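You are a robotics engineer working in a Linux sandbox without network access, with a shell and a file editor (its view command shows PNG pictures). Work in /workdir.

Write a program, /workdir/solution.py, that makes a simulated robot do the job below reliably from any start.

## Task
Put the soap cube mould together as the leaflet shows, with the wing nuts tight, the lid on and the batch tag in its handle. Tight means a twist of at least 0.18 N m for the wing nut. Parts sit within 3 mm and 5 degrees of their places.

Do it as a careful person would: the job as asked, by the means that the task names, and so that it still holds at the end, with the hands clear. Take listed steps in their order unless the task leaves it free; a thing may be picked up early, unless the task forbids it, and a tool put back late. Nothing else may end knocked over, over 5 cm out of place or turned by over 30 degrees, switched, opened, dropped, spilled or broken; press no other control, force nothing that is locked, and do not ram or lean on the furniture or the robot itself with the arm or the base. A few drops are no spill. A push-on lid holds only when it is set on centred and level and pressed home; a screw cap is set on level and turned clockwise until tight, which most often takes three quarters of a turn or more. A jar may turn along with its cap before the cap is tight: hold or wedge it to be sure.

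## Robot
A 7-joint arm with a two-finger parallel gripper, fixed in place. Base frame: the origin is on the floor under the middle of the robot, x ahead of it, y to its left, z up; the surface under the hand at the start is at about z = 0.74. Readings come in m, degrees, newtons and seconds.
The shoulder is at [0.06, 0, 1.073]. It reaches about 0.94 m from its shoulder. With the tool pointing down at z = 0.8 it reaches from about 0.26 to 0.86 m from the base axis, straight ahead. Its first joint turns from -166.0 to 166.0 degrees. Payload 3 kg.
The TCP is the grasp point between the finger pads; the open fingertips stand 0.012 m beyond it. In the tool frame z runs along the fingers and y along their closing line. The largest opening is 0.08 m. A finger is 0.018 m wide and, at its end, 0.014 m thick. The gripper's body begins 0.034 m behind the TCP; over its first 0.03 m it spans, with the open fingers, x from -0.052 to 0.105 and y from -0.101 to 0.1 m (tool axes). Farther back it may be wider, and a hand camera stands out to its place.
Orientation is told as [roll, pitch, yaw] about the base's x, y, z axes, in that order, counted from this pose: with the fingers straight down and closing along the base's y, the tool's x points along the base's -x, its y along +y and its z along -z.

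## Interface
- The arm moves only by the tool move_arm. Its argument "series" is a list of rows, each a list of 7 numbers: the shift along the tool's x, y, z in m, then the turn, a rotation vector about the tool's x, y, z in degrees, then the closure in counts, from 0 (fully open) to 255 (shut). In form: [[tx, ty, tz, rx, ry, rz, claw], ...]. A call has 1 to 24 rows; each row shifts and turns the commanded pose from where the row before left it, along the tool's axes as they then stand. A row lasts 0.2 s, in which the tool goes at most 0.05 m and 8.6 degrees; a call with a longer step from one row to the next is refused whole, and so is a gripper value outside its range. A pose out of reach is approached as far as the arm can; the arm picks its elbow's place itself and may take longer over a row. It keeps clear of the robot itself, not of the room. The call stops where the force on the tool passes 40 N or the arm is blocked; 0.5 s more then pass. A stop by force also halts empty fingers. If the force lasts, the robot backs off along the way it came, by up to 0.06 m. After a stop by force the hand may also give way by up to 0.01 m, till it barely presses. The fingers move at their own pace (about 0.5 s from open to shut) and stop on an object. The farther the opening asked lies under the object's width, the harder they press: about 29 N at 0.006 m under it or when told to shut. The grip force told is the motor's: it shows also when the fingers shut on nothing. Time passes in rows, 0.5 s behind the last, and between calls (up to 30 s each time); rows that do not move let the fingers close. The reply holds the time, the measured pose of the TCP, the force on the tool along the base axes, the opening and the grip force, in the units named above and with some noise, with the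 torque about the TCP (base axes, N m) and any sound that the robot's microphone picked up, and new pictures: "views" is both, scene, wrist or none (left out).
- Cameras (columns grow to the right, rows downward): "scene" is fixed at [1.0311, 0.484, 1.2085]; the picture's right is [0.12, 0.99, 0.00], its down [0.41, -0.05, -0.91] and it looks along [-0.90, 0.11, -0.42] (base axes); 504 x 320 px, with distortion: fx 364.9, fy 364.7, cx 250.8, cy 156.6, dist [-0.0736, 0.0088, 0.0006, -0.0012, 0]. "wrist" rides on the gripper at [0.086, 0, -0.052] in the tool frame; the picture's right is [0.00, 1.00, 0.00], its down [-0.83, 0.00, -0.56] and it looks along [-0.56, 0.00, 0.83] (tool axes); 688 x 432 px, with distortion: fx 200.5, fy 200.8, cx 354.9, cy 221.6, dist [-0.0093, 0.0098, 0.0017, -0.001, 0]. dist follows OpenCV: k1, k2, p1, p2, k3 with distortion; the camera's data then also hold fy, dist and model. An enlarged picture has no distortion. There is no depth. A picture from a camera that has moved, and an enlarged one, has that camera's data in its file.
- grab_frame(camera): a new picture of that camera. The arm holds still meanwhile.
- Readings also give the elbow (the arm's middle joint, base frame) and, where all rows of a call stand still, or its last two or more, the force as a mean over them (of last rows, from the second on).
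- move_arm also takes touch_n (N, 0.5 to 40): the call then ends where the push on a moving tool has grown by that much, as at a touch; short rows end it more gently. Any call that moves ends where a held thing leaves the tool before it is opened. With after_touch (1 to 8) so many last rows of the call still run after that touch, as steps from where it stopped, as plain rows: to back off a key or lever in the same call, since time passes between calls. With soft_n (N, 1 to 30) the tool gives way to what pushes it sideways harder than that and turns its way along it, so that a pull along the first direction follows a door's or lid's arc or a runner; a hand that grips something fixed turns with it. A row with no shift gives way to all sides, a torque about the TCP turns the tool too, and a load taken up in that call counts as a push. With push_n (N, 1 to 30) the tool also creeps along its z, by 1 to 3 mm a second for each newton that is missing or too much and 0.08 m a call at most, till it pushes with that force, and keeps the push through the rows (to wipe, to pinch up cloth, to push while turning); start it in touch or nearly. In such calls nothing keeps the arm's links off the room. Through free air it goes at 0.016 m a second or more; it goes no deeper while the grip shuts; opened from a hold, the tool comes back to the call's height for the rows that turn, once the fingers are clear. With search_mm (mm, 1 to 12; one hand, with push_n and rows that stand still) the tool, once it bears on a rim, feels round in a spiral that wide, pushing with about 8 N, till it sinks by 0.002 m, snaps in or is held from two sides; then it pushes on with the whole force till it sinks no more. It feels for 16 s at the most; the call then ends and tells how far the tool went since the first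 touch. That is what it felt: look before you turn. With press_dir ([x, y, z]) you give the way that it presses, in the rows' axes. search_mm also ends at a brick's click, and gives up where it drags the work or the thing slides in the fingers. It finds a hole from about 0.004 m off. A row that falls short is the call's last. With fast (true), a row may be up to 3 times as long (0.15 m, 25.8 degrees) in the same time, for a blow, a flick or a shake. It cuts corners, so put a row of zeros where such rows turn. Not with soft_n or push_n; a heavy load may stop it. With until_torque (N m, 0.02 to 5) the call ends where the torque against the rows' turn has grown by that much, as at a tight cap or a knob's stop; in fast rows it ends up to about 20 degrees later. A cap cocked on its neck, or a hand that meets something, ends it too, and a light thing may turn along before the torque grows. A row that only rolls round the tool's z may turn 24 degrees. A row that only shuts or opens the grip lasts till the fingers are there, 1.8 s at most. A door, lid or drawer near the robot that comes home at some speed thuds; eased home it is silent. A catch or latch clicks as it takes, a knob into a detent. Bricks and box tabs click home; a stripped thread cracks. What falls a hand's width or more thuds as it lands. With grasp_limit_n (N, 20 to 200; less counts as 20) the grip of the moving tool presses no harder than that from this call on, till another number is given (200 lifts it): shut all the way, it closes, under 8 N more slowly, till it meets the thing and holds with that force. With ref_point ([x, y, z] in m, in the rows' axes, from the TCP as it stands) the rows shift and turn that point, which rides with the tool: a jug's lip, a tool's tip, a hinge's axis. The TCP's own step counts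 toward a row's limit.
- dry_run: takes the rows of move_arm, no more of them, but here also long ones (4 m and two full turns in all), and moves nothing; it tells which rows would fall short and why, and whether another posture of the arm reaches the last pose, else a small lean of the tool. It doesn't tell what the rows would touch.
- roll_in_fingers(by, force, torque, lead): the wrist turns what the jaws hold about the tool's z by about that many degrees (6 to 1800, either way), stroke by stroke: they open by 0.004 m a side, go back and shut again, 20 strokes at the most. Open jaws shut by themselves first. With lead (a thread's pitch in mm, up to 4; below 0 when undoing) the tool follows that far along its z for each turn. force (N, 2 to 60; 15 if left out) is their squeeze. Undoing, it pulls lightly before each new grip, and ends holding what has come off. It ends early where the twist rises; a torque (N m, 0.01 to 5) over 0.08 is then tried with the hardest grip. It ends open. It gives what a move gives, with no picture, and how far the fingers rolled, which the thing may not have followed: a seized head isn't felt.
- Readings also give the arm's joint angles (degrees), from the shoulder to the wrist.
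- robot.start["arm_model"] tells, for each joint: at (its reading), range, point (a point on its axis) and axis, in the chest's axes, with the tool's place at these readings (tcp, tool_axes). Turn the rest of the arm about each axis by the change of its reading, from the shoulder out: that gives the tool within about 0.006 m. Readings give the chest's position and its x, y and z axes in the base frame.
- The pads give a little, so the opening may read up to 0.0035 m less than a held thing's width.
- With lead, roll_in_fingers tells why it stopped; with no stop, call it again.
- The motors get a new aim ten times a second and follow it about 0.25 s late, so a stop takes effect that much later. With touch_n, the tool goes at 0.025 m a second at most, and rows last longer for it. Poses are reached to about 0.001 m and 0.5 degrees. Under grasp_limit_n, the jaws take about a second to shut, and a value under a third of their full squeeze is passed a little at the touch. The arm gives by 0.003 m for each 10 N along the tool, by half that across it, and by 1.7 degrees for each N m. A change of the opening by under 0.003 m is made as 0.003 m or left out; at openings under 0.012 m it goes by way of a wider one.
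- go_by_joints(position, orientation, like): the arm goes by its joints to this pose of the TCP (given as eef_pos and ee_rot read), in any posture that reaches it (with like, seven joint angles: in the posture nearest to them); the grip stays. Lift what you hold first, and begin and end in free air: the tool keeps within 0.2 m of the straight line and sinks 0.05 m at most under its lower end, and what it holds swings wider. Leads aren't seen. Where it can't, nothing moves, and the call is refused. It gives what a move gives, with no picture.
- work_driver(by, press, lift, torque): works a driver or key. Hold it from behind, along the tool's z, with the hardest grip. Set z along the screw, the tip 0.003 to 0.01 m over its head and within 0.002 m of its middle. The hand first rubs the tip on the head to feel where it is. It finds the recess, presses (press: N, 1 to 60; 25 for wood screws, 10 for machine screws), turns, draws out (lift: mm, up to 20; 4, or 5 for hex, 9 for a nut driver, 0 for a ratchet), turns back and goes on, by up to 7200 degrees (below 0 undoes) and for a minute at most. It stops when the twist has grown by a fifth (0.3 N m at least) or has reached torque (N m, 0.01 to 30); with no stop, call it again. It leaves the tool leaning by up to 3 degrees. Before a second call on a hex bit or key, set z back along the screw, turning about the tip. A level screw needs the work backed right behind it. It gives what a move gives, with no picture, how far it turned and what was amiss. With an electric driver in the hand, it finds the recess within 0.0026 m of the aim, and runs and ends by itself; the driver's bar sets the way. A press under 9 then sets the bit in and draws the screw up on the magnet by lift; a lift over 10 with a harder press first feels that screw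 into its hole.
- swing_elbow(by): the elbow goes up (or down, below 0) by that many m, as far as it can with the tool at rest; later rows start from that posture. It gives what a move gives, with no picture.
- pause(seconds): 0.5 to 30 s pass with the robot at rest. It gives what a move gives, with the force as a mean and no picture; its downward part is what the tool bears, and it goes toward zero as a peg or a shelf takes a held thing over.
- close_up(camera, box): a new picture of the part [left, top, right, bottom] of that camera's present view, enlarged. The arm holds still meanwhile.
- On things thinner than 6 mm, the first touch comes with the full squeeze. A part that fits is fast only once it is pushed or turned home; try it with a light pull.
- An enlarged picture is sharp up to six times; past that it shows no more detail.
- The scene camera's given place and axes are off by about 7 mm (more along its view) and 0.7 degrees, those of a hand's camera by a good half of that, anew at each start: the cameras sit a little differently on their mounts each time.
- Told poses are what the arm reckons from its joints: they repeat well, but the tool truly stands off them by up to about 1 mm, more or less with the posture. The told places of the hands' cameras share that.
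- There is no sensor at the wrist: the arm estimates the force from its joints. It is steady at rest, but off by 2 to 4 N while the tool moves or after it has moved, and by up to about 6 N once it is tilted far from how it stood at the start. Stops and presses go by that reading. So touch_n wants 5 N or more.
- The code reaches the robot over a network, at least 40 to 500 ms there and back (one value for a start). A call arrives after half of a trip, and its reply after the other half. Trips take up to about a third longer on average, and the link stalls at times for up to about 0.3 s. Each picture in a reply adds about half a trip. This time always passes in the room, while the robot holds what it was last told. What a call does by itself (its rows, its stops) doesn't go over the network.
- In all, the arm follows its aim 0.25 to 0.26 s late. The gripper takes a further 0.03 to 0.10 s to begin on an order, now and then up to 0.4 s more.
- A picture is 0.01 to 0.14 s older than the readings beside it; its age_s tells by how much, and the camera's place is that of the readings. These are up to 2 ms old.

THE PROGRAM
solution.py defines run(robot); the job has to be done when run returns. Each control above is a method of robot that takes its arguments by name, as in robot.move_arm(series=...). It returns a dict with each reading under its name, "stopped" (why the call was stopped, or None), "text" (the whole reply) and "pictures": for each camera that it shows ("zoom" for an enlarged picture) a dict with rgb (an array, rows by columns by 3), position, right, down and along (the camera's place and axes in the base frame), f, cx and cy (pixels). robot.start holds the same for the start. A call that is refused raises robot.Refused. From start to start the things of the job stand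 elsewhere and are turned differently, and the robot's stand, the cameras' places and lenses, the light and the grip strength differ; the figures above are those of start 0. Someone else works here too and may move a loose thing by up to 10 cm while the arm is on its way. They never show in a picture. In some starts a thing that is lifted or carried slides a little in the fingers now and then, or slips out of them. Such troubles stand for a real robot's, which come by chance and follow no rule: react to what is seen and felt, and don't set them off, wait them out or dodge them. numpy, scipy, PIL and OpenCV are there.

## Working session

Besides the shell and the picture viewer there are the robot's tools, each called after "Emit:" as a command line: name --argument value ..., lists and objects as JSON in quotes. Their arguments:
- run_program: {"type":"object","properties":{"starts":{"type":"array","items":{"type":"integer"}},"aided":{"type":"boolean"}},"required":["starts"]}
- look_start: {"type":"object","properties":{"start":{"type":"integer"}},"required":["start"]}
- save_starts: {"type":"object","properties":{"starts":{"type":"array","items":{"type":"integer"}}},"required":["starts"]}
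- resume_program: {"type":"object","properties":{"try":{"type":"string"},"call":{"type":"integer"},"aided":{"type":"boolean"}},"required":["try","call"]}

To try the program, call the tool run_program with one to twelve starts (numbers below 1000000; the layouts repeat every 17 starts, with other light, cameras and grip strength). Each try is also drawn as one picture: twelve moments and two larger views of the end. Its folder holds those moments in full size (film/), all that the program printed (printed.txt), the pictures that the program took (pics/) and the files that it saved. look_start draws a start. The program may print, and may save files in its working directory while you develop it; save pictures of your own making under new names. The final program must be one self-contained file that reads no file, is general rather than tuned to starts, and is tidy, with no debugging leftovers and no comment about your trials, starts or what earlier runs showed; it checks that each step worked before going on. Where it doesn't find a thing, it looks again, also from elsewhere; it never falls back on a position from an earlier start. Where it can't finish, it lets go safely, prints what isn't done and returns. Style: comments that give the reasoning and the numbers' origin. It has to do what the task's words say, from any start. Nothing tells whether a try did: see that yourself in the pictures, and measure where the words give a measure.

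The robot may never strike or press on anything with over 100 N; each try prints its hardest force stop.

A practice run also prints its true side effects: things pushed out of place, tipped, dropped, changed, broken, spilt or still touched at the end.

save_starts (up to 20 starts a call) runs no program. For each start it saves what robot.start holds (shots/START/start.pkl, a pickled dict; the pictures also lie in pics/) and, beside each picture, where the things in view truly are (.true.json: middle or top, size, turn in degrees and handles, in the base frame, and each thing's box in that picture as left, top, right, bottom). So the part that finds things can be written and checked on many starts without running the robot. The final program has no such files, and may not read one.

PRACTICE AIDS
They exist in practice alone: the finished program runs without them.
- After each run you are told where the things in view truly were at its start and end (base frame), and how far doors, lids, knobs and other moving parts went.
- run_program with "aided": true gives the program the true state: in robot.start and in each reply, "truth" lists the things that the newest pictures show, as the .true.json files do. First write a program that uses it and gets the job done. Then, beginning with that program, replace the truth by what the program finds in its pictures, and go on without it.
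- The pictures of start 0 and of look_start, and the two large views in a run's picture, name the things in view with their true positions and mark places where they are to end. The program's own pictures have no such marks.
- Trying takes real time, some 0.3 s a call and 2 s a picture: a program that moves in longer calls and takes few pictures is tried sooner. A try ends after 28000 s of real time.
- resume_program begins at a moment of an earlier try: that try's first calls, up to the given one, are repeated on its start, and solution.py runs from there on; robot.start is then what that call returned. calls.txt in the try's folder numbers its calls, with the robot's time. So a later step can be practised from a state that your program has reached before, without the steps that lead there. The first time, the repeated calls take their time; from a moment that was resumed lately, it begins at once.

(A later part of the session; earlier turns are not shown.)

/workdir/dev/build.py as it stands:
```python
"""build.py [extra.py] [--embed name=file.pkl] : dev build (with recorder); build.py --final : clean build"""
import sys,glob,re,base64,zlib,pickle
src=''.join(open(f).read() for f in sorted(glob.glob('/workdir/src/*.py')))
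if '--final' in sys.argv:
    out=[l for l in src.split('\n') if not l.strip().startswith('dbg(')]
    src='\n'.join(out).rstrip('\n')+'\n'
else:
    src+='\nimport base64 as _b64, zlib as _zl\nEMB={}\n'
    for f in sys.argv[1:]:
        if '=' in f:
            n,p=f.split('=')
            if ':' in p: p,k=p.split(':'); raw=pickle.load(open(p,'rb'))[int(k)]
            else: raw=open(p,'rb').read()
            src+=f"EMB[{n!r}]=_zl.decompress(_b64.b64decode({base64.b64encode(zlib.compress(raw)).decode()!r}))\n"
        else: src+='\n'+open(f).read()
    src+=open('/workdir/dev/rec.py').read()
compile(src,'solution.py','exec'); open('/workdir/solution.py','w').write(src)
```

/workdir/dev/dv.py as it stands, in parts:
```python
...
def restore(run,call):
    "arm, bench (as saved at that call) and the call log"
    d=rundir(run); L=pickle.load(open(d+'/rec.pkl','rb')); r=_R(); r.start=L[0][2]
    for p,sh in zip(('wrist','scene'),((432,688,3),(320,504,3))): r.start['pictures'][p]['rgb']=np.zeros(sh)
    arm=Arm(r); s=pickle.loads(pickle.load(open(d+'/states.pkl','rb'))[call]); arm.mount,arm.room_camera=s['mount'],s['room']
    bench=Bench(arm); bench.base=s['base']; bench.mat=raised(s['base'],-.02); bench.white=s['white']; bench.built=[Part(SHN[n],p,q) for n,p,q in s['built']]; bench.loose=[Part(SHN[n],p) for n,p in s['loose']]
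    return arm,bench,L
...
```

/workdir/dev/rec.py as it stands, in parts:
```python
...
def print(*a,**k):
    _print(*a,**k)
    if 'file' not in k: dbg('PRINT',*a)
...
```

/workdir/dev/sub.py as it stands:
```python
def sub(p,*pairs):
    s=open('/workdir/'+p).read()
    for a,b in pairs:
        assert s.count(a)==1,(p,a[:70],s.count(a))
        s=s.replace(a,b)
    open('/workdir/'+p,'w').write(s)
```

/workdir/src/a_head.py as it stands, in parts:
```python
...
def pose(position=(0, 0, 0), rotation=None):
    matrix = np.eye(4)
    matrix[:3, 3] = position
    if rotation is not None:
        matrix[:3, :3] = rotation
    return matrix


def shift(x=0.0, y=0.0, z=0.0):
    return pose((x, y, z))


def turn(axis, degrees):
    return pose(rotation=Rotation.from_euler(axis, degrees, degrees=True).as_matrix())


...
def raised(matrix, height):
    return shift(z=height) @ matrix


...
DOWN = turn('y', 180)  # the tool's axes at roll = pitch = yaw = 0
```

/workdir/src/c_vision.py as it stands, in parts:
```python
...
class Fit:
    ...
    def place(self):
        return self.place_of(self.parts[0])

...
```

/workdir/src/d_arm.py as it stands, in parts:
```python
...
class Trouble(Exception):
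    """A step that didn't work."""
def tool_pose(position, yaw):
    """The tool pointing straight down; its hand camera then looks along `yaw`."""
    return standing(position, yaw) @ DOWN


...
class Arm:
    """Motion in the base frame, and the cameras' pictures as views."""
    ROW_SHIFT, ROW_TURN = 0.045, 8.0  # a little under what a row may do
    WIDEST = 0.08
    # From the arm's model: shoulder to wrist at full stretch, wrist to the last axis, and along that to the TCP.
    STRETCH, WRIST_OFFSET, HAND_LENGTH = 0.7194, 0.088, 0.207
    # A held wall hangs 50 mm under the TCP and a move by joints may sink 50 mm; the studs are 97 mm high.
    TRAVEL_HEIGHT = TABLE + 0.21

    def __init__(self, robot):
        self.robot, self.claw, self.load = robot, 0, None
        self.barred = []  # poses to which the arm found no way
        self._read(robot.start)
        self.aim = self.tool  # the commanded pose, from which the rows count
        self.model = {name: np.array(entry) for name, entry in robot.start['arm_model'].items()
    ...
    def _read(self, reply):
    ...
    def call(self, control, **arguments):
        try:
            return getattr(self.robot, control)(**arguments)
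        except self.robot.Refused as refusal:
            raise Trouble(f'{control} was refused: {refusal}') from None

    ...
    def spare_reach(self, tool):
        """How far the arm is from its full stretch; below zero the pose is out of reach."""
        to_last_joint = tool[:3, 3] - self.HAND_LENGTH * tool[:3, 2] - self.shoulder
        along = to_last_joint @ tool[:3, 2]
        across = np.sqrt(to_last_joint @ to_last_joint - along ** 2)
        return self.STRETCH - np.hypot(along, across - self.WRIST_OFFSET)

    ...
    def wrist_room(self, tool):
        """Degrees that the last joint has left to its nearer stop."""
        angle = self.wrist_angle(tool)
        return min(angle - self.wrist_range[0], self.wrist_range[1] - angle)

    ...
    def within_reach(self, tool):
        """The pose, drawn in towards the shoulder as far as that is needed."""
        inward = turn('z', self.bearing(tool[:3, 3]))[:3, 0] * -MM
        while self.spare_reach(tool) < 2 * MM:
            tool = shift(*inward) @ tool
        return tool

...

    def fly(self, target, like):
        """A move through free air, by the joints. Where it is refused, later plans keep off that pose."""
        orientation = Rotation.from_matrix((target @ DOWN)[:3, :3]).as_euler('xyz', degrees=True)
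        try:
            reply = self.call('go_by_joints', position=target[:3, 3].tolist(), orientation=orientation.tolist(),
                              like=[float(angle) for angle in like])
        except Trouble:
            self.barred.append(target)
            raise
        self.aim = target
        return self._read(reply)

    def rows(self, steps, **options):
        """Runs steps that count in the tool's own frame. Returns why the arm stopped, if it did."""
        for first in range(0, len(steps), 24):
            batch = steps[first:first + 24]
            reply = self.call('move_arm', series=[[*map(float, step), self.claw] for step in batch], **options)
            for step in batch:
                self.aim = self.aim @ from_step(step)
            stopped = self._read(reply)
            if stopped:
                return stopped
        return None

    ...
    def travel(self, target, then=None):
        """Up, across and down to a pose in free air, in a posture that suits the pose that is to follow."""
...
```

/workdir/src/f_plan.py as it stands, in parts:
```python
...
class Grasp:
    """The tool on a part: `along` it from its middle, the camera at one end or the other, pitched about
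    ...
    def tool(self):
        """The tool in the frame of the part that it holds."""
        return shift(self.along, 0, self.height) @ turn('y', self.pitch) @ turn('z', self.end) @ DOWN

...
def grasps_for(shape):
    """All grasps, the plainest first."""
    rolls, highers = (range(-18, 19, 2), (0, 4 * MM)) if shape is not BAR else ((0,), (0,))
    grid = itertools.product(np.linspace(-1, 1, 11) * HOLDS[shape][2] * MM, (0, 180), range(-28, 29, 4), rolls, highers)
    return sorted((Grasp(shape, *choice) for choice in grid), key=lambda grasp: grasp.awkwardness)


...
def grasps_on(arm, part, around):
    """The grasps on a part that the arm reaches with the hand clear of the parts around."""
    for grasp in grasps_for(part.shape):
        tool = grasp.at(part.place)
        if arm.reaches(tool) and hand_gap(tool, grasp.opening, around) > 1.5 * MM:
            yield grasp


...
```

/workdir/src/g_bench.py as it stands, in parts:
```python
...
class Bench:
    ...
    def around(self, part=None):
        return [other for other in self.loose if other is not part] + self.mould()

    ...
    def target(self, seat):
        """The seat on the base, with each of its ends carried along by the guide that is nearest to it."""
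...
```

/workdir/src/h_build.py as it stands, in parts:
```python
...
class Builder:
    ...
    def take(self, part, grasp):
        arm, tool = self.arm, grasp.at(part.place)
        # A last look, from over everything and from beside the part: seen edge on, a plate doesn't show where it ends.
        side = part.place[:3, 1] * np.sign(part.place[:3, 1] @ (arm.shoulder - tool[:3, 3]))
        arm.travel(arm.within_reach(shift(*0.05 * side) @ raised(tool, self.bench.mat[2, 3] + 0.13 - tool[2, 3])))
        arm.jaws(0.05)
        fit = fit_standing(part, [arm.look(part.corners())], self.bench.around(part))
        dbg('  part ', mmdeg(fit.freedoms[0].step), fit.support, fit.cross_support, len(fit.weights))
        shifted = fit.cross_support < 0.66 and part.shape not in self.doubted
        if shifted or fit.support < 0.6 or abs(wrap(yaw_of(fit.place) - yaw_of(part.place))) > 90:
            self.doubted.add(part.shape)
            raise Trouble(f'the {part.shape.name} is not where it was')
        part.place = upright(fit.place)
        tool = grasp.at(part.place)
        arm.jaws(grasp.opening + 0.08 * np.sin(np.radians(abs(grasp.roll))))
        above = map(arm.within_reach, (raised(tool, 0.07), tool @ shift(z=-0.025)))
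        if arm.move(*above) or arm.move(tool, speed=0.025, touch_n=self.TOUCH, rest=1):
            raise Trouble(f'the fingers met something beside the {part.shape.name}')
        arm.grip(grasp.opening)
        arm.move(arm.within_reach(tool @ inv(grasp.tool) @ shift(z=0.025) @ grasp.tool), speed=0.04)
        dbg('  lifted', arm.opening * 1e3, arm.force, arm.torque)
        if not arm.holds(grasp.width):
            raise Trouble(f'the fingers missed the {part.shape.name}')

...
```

```bash
cd /workdir && python3 - <<'E'
exec(open('dev/sub.py').read())
s=open('src/d_arm.py').read()
a=s.index("    def fly(self"); b=s.index("    def rows(self")
s=s[:a]+'''    def fly(self, target, like):
        """A move through free air, by the joints.

        The mast on the robot's stand can be in the way of the usual posture; then any will do. Where none
        does, later plans keep off that pose.
        """
        orientation = Rotation.from_matrix((target @ DOWN)[:3, :3]).as_euler('xyz', degrees=True)
        for posture in ({'like': [float(angle) for angle in like]}, {}):
            with contextlib.suppress(Trouble):
                reply = self.call('go_by_joints', position=target[:3, 3].tolist(), orientation=orientation.tolist(), **posture)
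                self.aim = target
                return self._read(reply)
        self.barred.append(target)
        raise Trouble('the arm found no way to a pose')

'''+s[b:]
open('src/d_arm.py','w').write(s)
sub('src/h_build.py',
("""        side = part.place[:3, 1] * np.sign(part.place[:3, 1] @ (arm.shoulder - tool[:3, 3]))
        arm.travel(arm.within_reach(shift(*0.05 * side) @ raised(tool, self.bench.mat[2, 3] + 0.13 - tool[2, 3])))
""","""        lookouts = (shift(*side * part.place[:3, 1]) @ raised(tool, self.bench.mat[2, 3] + 0.13 - tool[2, 3]) for side in (-0.05, 0.05))
        arm.travel(arm.within_reach(min(lookouts, key=lambda pose: abs(arm.spare_reach(pose) - arm.EASY_SPARE))), tool)
"""))
sub('src/d_arm.py',("""    # A held wall hangs""","""    EASY_SPARE = 0.15  # the spare reach about midway between the robot's body and full stretch
    # A held wall hangs"""))
sub('src/f_plan.py',
("""    for grasp in grasps_for(part.shape):
        tool""","""    # With the camera at one end the last joint may be near its stop, which leaves it no room to go on.
    cramped = {end: max(0, 30 - arm.wrist_room(part.place @ turn('z', end) @ DOWN)) for end in (0, 180)}
    for grasp in sorted(grasps_for(part.shape), key=lambda grasp: grasp.awkwardness + cramped[grasp.end] / 5):
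        tool"""),
("""    \"\"\"All grasps, the plainest first.\"\"\"
""",""),
("    return sorted((Grasp(shape, *choice) for choice in grid), key=lambda grasp: grasp.awkwardness)","    return [Grasp(shape, *choice) for choice in grid]"),
("""    \"\"\"The grasps on a part that the arm reaches with the hand clear of the parts around.\"\"\"""","""    \"\"\"The grasps on a part that the arm reaches with the hand clear of the parts around, the plainest first.\"\"\""""))
E
cat dev/t25.py | head -30; python3 - <<'E'
exec(open('/workdir/dev/dv.py').read())
arm,bench,L=restore('027_start49',40)
for r in (.45,.5,.55,.6,.65,.7,.75,.8): print(r,round(arm.spare_reach(tool_pose((.06,r,.879),0)),3),end='; ')
E
```

```text
"plans for all layouts, from the true places"
from dv import *
class R: pass
for s in map(int,sys.argv[1:]):
    r=R(); r.start=pickle.load(open(f'/workdir/shots/{s}/start.pkl','rb')); arm=Arm(r)
    bench=Bench(arm); bench.base=upright(survey(s)['base']); bench.loose=[p for p in true_parts(s) if p.shape is not NUT]; out=[]; t0=time.time()
    bars=sorted([p for p in bench.loose if p.shape is BAR],key=lambda p:distance(p.place,bench.base)); bars[0].place=raised(bars[1].place,.01)
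    for seat in [*WALLS_AND_DIVIDERS,*BARS,*NUTS,*LID_AND_TAG]:
        target=bench.base@seat.place
        if seat.shape is NUT:
            try: g,a,b=NutFitter(arm,bench).plan_start(target); out.append(f'n{round(tilt_of(g@DOWN))}/{round(a-b)}')
            except Trouble as e: out.append(str(e))
        else:
            part=min((p for p in bench.loose if p.shape is seat.shape),key=lambda p:(-round(p.place[2,3]/.009),distance(p.place,target)),default=None)
            if part is None: out.append('none'); continue
            try:
                g,w=plan(arm,part,target,seat.ways,seat.entry,bench.around(part))
                if g.pitch or g.roll: out.append(f'{seat.shape.name[:7]}:{round(g.along*1e3)},{g.pitch},{g.roll}')
            except Trouble as e: out.append(str(e).upper())
            bench.loose.remove(part)
        bench.built.append(Part(seat.shape,seat.place,seat.place))
    print(s,*out,round(time.time()-t0),flush=True)
0.45 0.357; 0.5 0.307; 0.55 0.257; 0.6 0.207; 0.65 0.157; 0.7 0.107; 0.75 0.057; 0.8 0.007; 
```

```bash
cd /workdir && python3 dev/build.py
```

```text
(no output)
```

Emit:
run_program --starts '[63,66,55,36,37,39,41,44]'

```text
start 63: the program ran to its end; ended at 1547 s after 874 calls; force stops 0; side effects: none; picture: runs/030_start63/film.png
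truly, at the start (base frame, m): cube mould base middle [0.215, 0.62, 0.793], turned 0.0 degrees; long mould wall middle [-0.065, 0.515, 0.774], turned 0.0 degrees; short mould wall middle [0.57, 0.555, 0.774], turned -90.0 degrees; long divider middle [0.51, 0.7, 0.771], turned 0.0 degrees; clamp bar middle [0.215, 0.485, 0.762], turned 90.0 degrees; long mould wall middle [-0.151, 0.42, 0.774], turned 4.0 degrees; short mould wall middle [0.615, 0.555, 0.774], turned 90.0 degrees; long divider middle [0.51, 0.658, 0.771], turned 0.0 degrees; clamp bar middle [0.215, 0.423, 0.762], turned 90.0 degrees; short divider middle [0.4, 0.555, 0.771], turned 90.0 degrees; short divider middle [0.441, 0.555, 0.771], turned 90.0 degrees; short divider middle [0.482, 0.555, 0.771], turned 90.0 degrees; short divider middle [0.523, 0.555, 0.771], turned 90.0 degrees; mould lid middle [-0.097, 0.665, 0.767], turned -158.0 degrees; batch tag middle [0.585, 0.44, 0.774], turned 0.0 degrees; wing nut middle [0.355, 0.405, 0.758], turned -128.0 degrees
truly, at the end (base frame, m): cube mould base middle [0.215, 0.62, 0.793], turned 0.0 degrees; long mould wall middle [0.216, 0.69, 0.794], turned 0.0 degrees; short mould wall middle [0.322, 0.621, 0.794], turned -90.0 degrees; long divider middle [0.216, 0.6, 0.791], turned 0.0 degrees; clamp bar middle [0.34, 0.619, 0.824], turned 180.0 degrees; long mould wall middle [0.215, 0.55, 0.794], turned 180.0 degrees; short mould wall middle [0.11, 0.621, 0.794], turned 90.0 degrees; long divider middle [0.216, 0.641, 0.791], turned 0.0 degrees; clamp bar middle [0.091, 0.62, 0.824], turned 180.0 degrees; short divider middle [0.155, 0.621, 0.791], turned -90.0 degrees; short divider middle [0.195, 0.621, 0.791], turned 90.0 degrees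; short divider middle [0.236, 0.621, 0.791], turned 90.0 degrees; short divider middle [0.277, 0.621, 0.791], turned 90.0 degrees; mould lid middle [-0.097, 0.665, 0.767], turned -158.0 degrees; batch tag middle [0.585, 0.44, 0.774], turned 0.0 degrees; wing nut middle [0.34, 0.69, 0.838], turned -35.0 degrees
the hand finds no room at a wing nut; looking again
the hand finds no room at a wing nut; looking again
the hand finds no room at a wing nut; looking again
the hand finds no room at a wing nut; looking again
Stopped: the hand finds no room at a wing nut. Not done: wing nut, lid, batch tag.
real s 2121 cpu 246

start 66: the program ran to its end; ended at 1510 s after 873 calls; force stops 0; side effects: none; picture: runs/030_start66/film.png
truly, at the start (base frame, m): cube mould base middle [0.107, 0.63, 0.793], turned 0.0 degrees; long mould wall middle [-0.27, 0.539, 0.774], turned -177.0 degrees; short mould wall middle [0.462, 0.565, 0.774], turned -90.0 degrees; long divider middle [0.402, 0.71, 0.771], turned 0.0 degrees; clamp bar middle [0.107, 0.495, 0.762], turned 90.0 degrees; long mould wall middle [-0.173, 0.47, 0.774], turned 180.0 degrees; short mould wall middle [0.507, 0.565, 0.774], turned 90.0 degrees; long divider middle [0.402, 0.668, 0.771], turned 0.0 degrees; clamp bar middle [0.107, 0.433, 0.762], turned 90.0 degrees; short divider middle [0.292, 0.565, 0.771], turned 90.0 degrees; short divider middle [0.333, 0.565, 0.771], turned 90.0 degrees; short divider middle [0.374, 0.565, 0.771], turned 90.0 degrees; short divider middle [0.415, 0.565, 0.771], turned 90.0 degrees; mould lid middle [-0.245, 0.724, 0.767], turned -48.0 degrees; batch tag middle [0.477, 0.45, 0.774], turned 0.0 degrees; wing nut middle [0.291, 0.407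, 0.758], turned -127.0 degrees
truly, at the end (base frame, m): cube mould base middle [0.107, 0.629, 0.793], turned 0.0 degrees; long mould wall middle [0.107, 0.559, 0.794], turned -180.0 degrees; short mould wall middle [0.213, 0.631, 0.794], turned -90.0 degrees; long divider middle [0.107, 0.609, 0.791], turned 0.0 degrees; clamp bar middle [0.232, 0.629, 0.824], turned 180.0 degrees; long mould wall middle [0.107, 0.7, 0.794], turned 0.0 degrees; short mould wall middle [0.001, 0.629, 0.794], turned 90.0 degrees; long divider middle [0.107, 0.65, 0.791], turned 0.0 degrees; clamp bar middle [-0.017, 0.629, 0.824], turned -180.0 degrees; short divider middle [0.046, 0.63, 0.791], turned -90.0 degrees; short divider middle [0.086, 0.63, 0.791], turned -90.0 degrees; short divider middle [0.127, 0.63, 0.791], turned 90.0 degrees; short divider middle [0.168, 0.631, 0.791], turned 90.0 degrees; mould lid middle [0.108, 0.629, 0.832], turned 0.0 degrees; batch tag middle [0.108, 0.63, 0.861], turned 0.0 degrees; wing nut middle [-0.017, 0.559, 0.838], turned -2.0 degrees
real s 2237 cpu 196

start 55: the program ran to its end; ended at 1591 s after 929 calls; force stops 0; side effects: none; picture: runs/030_start55/film.png
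truly, at the start (base frame, m): cube mould base middle [0.118, 0.616, 0.793], turned -1.0 degrees; long mould wall middle [-0.164, 0.516, 0.774], turned -1.0 degrees; short mould wall middle [0.472, 0.544, 0.774], turned -91.0 degrees; long divider middle [0.415, 0.69, 0.771], turned -1.0 degrees; clamp bar middle [0.116, 0.481, 0.762], turned 89.0 degrees; long mould wall middle [-0.26, 0.462, 0.774], turned 176.0 degrees; short mould wall middle [0.517, 0.543, 0.774], turned 89.0 degrees; long divider middle [0.414, 0.648, 0.771], turned -1.0 degrees; clamp bar middle [0.114, 0.419, 0.762], turned 89.0 degrees; short divider middle [0.302, 0.547, 0.771], turned 89.0 degrees; short divider middle [0.343, 0.546, 0.771], turned 89.0 degrees; short divider middle [0.384, 0.546, 0.771], turned 89.0 degrees; short divider middle [0.425, 0.545, 0.771], turned 89.0 degrees; mould lid middle [-0.259, 0.663, 0.767], turned 10.0 degrees; batch tag middle [0.485, 0.428, 0.774], turned -1.0 degrees; wing nut middle [0.235, 0.385, 0.758], turned -34.0 degrees
truly, at the end (base frame, m): cube mould base middle [0.121, 0.614, 0.793], turned -1.0 degrees; long mould wall middle [0.122, 0.684, 0.794], turned -1.0 degrees; short mould wall middle [0.227, 0.611, 0.794], turned -91.0 degrees; long divider middle [0.12, 0.594, 0.791], turned -2.0 degrees; clamp bar middle [0.245, 0.611, 0.824], turned 179.0 degrees; long mould wall middle [0.119, 0.544, 0.794], turned 179.0 degrees; short mould wall middle [0.015, 0.617, 0.794], turned 89.0 degrees; long divider middle [0.121, 0.635, 0.791], turned -2.0 degrees; clamp bar middle [-0.004, 0.617, 0.824], turned 179.0 degrees; short divider middle [0.059, 0.616, 0.791], turned -91.0 degrees; short divider middle [0.1, 0.615, 0.791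], turned -91.0 degrees; short divider middle [0.14, 0.614, 0.791], turned 89.0 degrees; short divider middle [0.182, 0.613, 0.791], turned 89.0 degrees; mould lid middle [0.121, 0.615, 0.832], turned -1.0 degrees; batch tag middle [0.121, 0.615, 0.861], turned -1.0 degrees; wing nut middle [-0.005, 0.547, 0.838], turned -174.0 degrees
real s 2360 cpu 202

start 36: the program ran to its end; ended at 860 s after 807 calls; force stops 0; side effects: none; picture: runs/030_start36/film.png
truly, at the start (base frame, m): cube mould base middle [0.185, 0.721, 0.793], turned -1.0 degrees; long mould wall middle [-0.098, 0.623, 0.774], turned -1.0 degrees; short mould wall middle [0.538, 0.647, 0.774], turned -91.0 degrees; long divider middle [0.482, 0.793, 0.771], turned -1.0 degrees; clamp bar middle [0.182, 0.586, 0.762], turned 89.0 degrees; long mould wall middle [-0.143, 0.581, 0.774], turned 1.0 degrees; short mould wall middle [0.583, 0.646, 0.774], turned 89.0 degrees; long divider middle [0.481, 0.751, 0.771], turned -1.0 degrees; clamp bar middle [0.18, 0.524, 0.762], turned 89.0 degrees; short divider middle [0.368, 0.651, 0.771], turned 89.0 degrees; short divider middle [0.409, 0.65, 0.771], turned 89.0 degrees; short divider middle [0.45, 0.649, 0.771], turned 89.0 degrees; short divider middle [0.491, 0.648, 0.771], turned 89.0 degrees; mould lid middle [-0.099, 0.748, 0.767], turned -1.0 degrees; batch tag middle [0.55, 0.531, 0.774], turned -1.0 degrees; wing nut middle [0.471, 0.488, 0.758], turned -170.0 degrees
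truly, at the end (base frame, m): cube mould base middle [0.185, 0.692, 0.793], turned -2.0 degrees; long mould wall middle [-0.095, 0.657, 0.774], turned 1.0 degrees; short mould wall middle [0.538, 0.646, 0.774], turned -91.0 degrees; long divider middle [0.482, 0.792, 0.771], turned -1.0 degrees; clamp bar middle [0.18, 0.523, 0.772], turned 88.0 degrees; long mould wall middle [-0.145, 0.581, 0.774], turned 1.0 degrees; short mould wall middle [0.583, 0.644, 0.774], turned 89.0 degrees; long divider middle [0.481, 0.75, 0.771], turned -1.0 degrees; clamp bar middle [0.18, 0.523, 0.762], turned 89.0 degrees; short divider middle [0.368, 0.65, 0.771], turned 89.0 degrees; short divider middle [0.409, 0.649, 0.771], turned 89.0 degrees; short divider middle [0.45, 0.648, 0.771], turned 89.0 degrees; short divider middle [0.491, 0.647, 0.771], turned 89.0 degrees; mould lid middle [-0.099, 0.747, 0.767], turned -1.0 degrees; batch tag middle [0.55, 0.53, 0.774], turned -1.0 degrees; wing nut middle [0.471, 0.487, 0.758], turned -170.0 degrees
the long wall would not go in; looking again
the long wall would not go in; looking again
the long wall would not go in; looking again
the long wall would not go in; looking again
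Stopped: the long wall would not go in. Not done: long wall, long wall, short wall, short wall, long divider, long divider, short divider, short divider, short divider, short divider, clamp bar, clamp bar, wing nut, wing nut, wing nut, wing nut, lid, batch tag.
real s 1495 cpu 189

start 37: the program ran to its end; ended at 1651 s after 940 calls; force stops 0; side effects: none; picture: runs/030_start37/film.png
truly, at the start (base frame, m): cube mould base middle [0.116, 0.678, 0.793], turned -1.0 degrees; long mould wall middle [-0.167, 0.579, 0.774], turned -1.0 degrees; short mould wall middle [0.469, 0.605, 0.774], turned -91.0 degrees; long divider middle [0.412, 0.752, 0.771], turned -1.0 degrees; clamp bar middle [0.113, 0.543, 0.762], turned 89.0 degrees; long mould wall middle [-0.21, 0.469, 0.774], turned 171.0 degrees; short mould wall middle [0.514, 0.604, 0.774], turned 89.0 degrees; long divider middle [0.411, 0.71, 0.771], turned -1.0 degrees; clamp bar middle [0.111, 0.481, 0.762], turned 89.0 degrees; short divider middle [0.299, 0.609, 0.771], turned 89.0 degrees; short divider middle [0.34, 0.608, 0.771], turned 89.0 degrees; short divider middle [0.381, 0.607, 0.771], turned 89.0 degrees; short divider middle [0.422, 0.606, 0.771], turned 89.0 degrees; mould lid middle [-0.189, 0.718, 0.767], turned -179.0 degrees; batch tag middle [0.482, 0.49, 0.774], turned -1.0 degrees; wing nut middle [0.247, 0.5, 0.758], turned 89.0 degrees
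truly, at the end (base frame, m): cube mould base middle [0.115, 0.677, 0.793], turned -2.0 degrees; long mould wall middle [0.117, 0.747, 0.794], turned -2.0 degrees; short mould wall middle [0.221, 0.675, 0.794], turned -92.0 degrees; long divider middle [0.114, 0.657, 0.791], turned 178.0 degrees; clamp bar middle [0.24, 0.672, 0.824], turned 178.0 degrees; long mould wall middle [0.113, 0.606, 0.794], turned 178.0 degrees; short mould wall middle [0.009, 0.68, 0.794], turned 88.0 degrees; long divider middle [0.115, 0.698, 0.791], turned -2.0 degrees; clamp bar middle [-0.009, 0.68, 0.824], turned 178.0 degrees; short divider middle [0.054, 0.679, 0.791], turned 88.0 degrees; short divider middle [0.094, 0.678, 0.791], turned 88.0 degrees; short divider middle [0.135, 0.677, 0.791], turned 88.0 degrees; short divider middle [0.175, 0.675, 0.791], turned 88.0 degrees; mould lid middle [0.115, 0.677, 0.832], turned 178.0 degrees; batch tag middle [0.115, 0.677, 0.861], turned -2.0 degrees; wing nut middle [-0.011, 0.611, 0.838], turned -178.0 degrees
real s 2374 cpu 240

start 39: the program ran to its end; ended at 478 s after 329 calls; force stops 1, the hardest at 40 N; side effects: none; picture: runs/030_start39/film.png
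truly, at the start (base frame, m): cube mould base middle [0.142, 0.619, 0.793], turned 1.0 degrees; long mould wall middle [-0.189, 0.524, 0.774], turned 0.0 degrees; short mould wall middle [0.498, 0.56, 0.774], turned -89.0 degrees; long divider middle [0.436, 0.704, 0.771], turned 1.0 degrees; clamp bar middle [0.145, 0.484, 0.762], turned 91.0 degrees; long mould wall middle [-0.135, 0.454, 0.774], turned -179.0 degrees; short mould wall middle [0.544, 0.561, 0.774], turned 91.0 degrees; long divider middle [0.437, 0.662, 0.771], turned 1.0 degrees; clamp bar middle [0.146, 0.422, 0.762], turned 91.0 degrees; short divider middle [0.328, 0.557, 0.771], turned 91.0 degrees; short divider middle [0.369, 0.558, 0.771], turned 91.0 degrees; short divider middle [0.41, 0.559, 0.771], turned 91.0 degrees; short divider middle [0.451, 0.559, 0.771], turned 91.0 degrees; mould lid middle [-0.143, 0.634, 0.767], turned 1.0 degrees; batch tag middle [0.515, 0.446, 0.774], turned 1.0 degrees; wing nut middle [0.438, 0.376, 0.747], turned 168.0 degrees
truly, at the end (base frame, m): cube mould base middle [0.144, 0.615, 0.793], turned 2.0 degrees; long mould wall middle [0.142, 0.685, 0.794], turned 2.0 degrees; short mould wall middle [0.25, 0.619, 0.794], turned -88.0 degrees; long divider middle [0.436, 0.704, 0.771], turned 1.0 degrees; clamp bar middle [0.145, 0.422, 0.772], turned 91.0 degrees; long mould wall middle [0.147, 0.544, 0.794], turned -178.0 degrees; short mould wall middle [0.584, 0.562, 0.752], turned 91.0 degrees; long divider middle [0.437, 0.662, 0.771], turned 1.0 degrees; clamp bar middle [0.146, 0.422, 0.762], turned 91.0 degrees; short divider middle [0.328, 0.557, 0.771], turned 91.0 degrees; short divider middle [0.369, 0.558, 0.771], turned 91.0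 degrees; short divider middle [0.41, 0.559, 0.771], turned 91.0 degrees; short divider middle [0.451, 0.559, 0.771], turned 91.0 degrees; mould lid middle [-0.143, 0.634, 0.767], turned 1.0 degrees; batch tag middle [0.515, 0.446, 0.774], turned 1.0 degrees; wing nut middle [0.438, 0.376, 0.747], turned 168.0 degrees
the arm was stopped on its way: stopped in row 5: the held thing left the tool; the commanded pose is now the measured one; looking again
the short wall is not where it was; looking again
no short wall was found; looking again
no short wall was found; looking again
Stopped: no short wall was found. Not done: short wall, long divider, long divider, short divider, short divider, short divider, short divider, clamp bar, clamp bar, wing nut, wing nut, wing nut, wing nut, lid, batch tag.
real s 591 cpu 145

start 41: the program ran to its end; ended at 10 s after 2 calls; force stops 0; side effects: none; picture: runs/030_start41/film.png
truly, at the start (base frame, m): cube mould base middle [0.145, 0.729, 0.793], turned -2.0 degrees; long mould wall middle [-0.139, 0.635, 0.774], turned -2.0 degrees; short mould wall middle [0.497, 0.65, 0.774], turned -92.0 degrees; long divider middle [0.443, 0.797, 0.771], turned -2.0 degrees; clamp bar middle [0.14, 0.594, 0.762], turned 88.0 degrees; long mould wall middle [-0.141, 0.58, 0.774], turned 178.0 degrees; short mould wall middle [0.542, 0.648, 0.774], turned 88.0 degrees; long divider middle [0.441, 0.755, 0.771], turned -2.0 degrees; clamp bar middle [0.137, 0.532, 0.762], turned 88.0 degrees; short divider middle [0.327, 0.656, 0.771], turned 88.0 degrees; short divider middle [0.368, 0.655, 0.771], turned 88.0 degrees; short divider middle [0.409, 0.653, 0.771], turned 88.0 degrees; short divider middle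 [0.45, 0.652, 0.771], turned 88.0 degrees; mould lid middle [-0.18, 0.781, 0.767], turned -94.0 degrees; batch tag middle [0.507, 0.534, 0.774], turned -2.0 degrees; wing nut middle [0.288, 0.494, 0.758], turned 55.0 degrees
truly, at the end (base frame, m): cube mould base middle [0.145, 0.729, 0.793], turned -2.0 degrees; long mould wall middle [-0.139, 0.635, 0.774], turned -2.0 degrees; short mould wall middle [0.497, 0.65, 0.774], turned -92.0 degrees; long divider middle [0.443, 0.797, 0.771], turned -2.0 degrees; clamp bar middle [0.14, 0.594, 0.762], turned 88.0 degrees; long mould wall middle [-0.141, 0.58, 0.774], turned 178.0 degrees; short mould wall middle [0.542, 0.648, 0.774], turned 88.0 degrees; long divider middle [0.441, 0.755, 0.771], turned -2.0 degrees; clamp bar middle [0.137, 0.532, 0.762], turned 88.0 degrees; short divider middle [0.327, 0.656, 0.771], turned 88.0 degrees; short divider middle [0.368, 0.655, 0.771], turned 88.0 degrees; short divider middle [0.409, 0.653, 0.771], turned 88.0 degrees; short divider middle [0.45, 0.652, 0.771], turned 88.0 degrees; mould lid middle [-0.18, 0.781, 0.767], turned -94.0 degrees; batch tag middle [0.507, 0.534, 0.774], turned -2.0 degrees; wing nut middle [0.288, 0.494, 0.758], turned 55.0 degrees
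n run
    bench.find_base()
    ~~~~~~~~~~~~~~~^^
  File "solution.py", line 1206, in find_base
    for place in itertools.islice(LevelMap(views, guess, (0.25, 0.25)).guesses(BASE, self.white, 0.2), 1):
                 ~~~~~~~~~~~~~~~~^^^^^^^^^^^^^^^^^^^^^^^^^^^^^^^^^^^^^^^^^^^^^^^^^^^^^^^^^^^^^^^^^^^^^^^^
  File "solution.py", line 935, in guesses
    likeness = self.likeness(TONES[shape], white, tolerance)
  File "solution.py", line 907, in likeness
    red, green, blue = np.moveaxis(np.log((np.array(self.colours) + 2) / white), -1, 0)
                                          ~~~~~~~~~~~~~~~~~~~~~~~~~~~~~^~~~~~~
ValueError: operands could not be broadcast together with shapes (0,) (3,) 

real s 29 cpu 11

start 44: the program ran to its end; ended at 1710 s after 1116 calls; force stops 1, the hardest at 40 N; side effects: none; picture: runs/030_start44/film.png
truly, at the start (base frame, m): cube mould base middle [0.155, 0.721, 0.793], turned 0.0 degrees; long mould wall middle [-0.125, 0.615, 0.774], turned 0.0 degrees; short mould wall middle [0.51, 0.657, 0.774], turned -90.0 degrees; long divider middle [0.449, 0.802, 0.771], turned 0.0 degrees; clamp bar middle [0.155, 0.586, 0.762], turned 90.0 degrees; long mould wall middle [-0.161, 0.526, 0.774], turned 24.0 degrees; short mould wall middle [0.555, 0.658, 0.774], turned 90.0 degrees; long divider middle [0.449, 0.76, 0.771], turned 0.0 degrees; clamp bar middle [0.155, 0.524, 0.762], turned 90.0 degrees; short divider middle [0.34, 0.657, 0.771], turned 90.0 degrees; short divider middle [0.381, 0.657, 0.771], turned 90.0 degrees; short divider middle [0.422, 0.657, 0.771], turned 90.0 degrees; short divider middle [0.463, 0.657, 0.771], turned 90.0 degrees; mould lid middle [-0.187, 0.769, 0.767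], turned 107.0 degrees; batch tag middle [0.525, 0.542, 0.774], turned 0.0 degrees; wing nut middle [0.421, 0.476, 0.747], turned -7.0 degrees
truly, at the end (base frame, m): cube mould base middle [0.156, 0.708, 0.793], turned 0.0 degrees; long mould wall middle [0.155, 0.778, 0.794], turned 0.0 degrees; short mould wall middle [0.261, 0.71, 0.794], turned -90.0 degrees; long divider middle [0.155, 0.688, 0.791], turned 0.0 degrees; clamp bar middle [0.281, 0.708, 0.824], turned 0.0 degrees; long mould wall middle [0.156, 0.638, 0.794], turned -180.0 degrees; short mould wall middle [0.05, 0.708, 0.794], turned 90.0 degrees; long divider middle [0.156, 0.729, 0.791], turned 0.0 degrees; clamp bar middle [0.031, 0.707, 0.824], turned 0.0 degrees; short divider middle [0.095, 0.709, 0.791], turned -90.0 degrees; short divider middle [0.135, 0.708, 0.791], turned -90.0 degrees; short divider middle [0.176, 0.709, 0.791], turned 90.0 degrees; short divider middle [0.216, 0.709, 0.791], turned 90.0 degrees; mould lid middle [0.157, 0.708, 0.832], turned -180.0 degrees; batch tag middle [0.157, 0.708, 0.861], turned 1.0 degrees; wing nut middle [0.28, 0.638, 0.838], turned 160.0 degrees
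the short divider is not where it was; looking again
the clamp bar would not go in; looking again
real s 2729 cpu 238
```

```bash
cd /workdir && wc src/*.py && ls dev runs | head -100
```

```text
   98   321  2532 src/a_head.py
  264  1550 11484 src/b_shapes.py
  275  1797 15309 src/c_vision.py
  231  1337 11276 src/d_arm.py
  193  1470 12005 src/e_find.py
   94   825  5460 src/f_plan.py
  209  1557 12928 src/g_bench.py
  118   809  7024 src/h_build.py
  263  1969 15573 src/i_nuts.py
   53   146  1681 src/z_run.py
 1798 11781 95272 total
dev:
build.py
dims.py
dv.py
lib0.py
log.py
m0.npy
meas.py
reach.py
rec.py
resume.py
s011.pkl
sf.py
show.py
spots.pkl
sub.py
t1.py
t10.py
t11.py
t12.py
t13.py
t14.py
t15.py
t16.py
t17.py
t18.py
t19.py
t2.py
t20.py
t21.py
t22.py
t23.py
t24.py
t25.py
t26.py
t27.py
t28.py
t3.py
t4.py
t5.py
t6.py
t7.py
t8.py
t9.py
x_aided.py
x_boot.py
x_prec.py
x_survey.py
x_t.py
x_t1.py

runs:
002_start1
003_start11
004_start11
005_start0
006_start0
007_start16
007_start9
008_start14
009_start0
010_start0
011_start0
012_start0
013_start1
013_start2
013_start3
013_start4
013_start5
013_start6
013_start7
013_start8
014_start0
014_start10
014_start11
014_start12
014_start13
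014_start14
014_start15
014_start16
014_start3
014_start4
014_start8
014_start9
015_start0
016_start0
017_start0
018_start0
019_start0
020_start0
020_start14
020_start3
021_start0
021_start14
021_start16
021_start3
022_start0
023_start0
024_start19
024_start23
```

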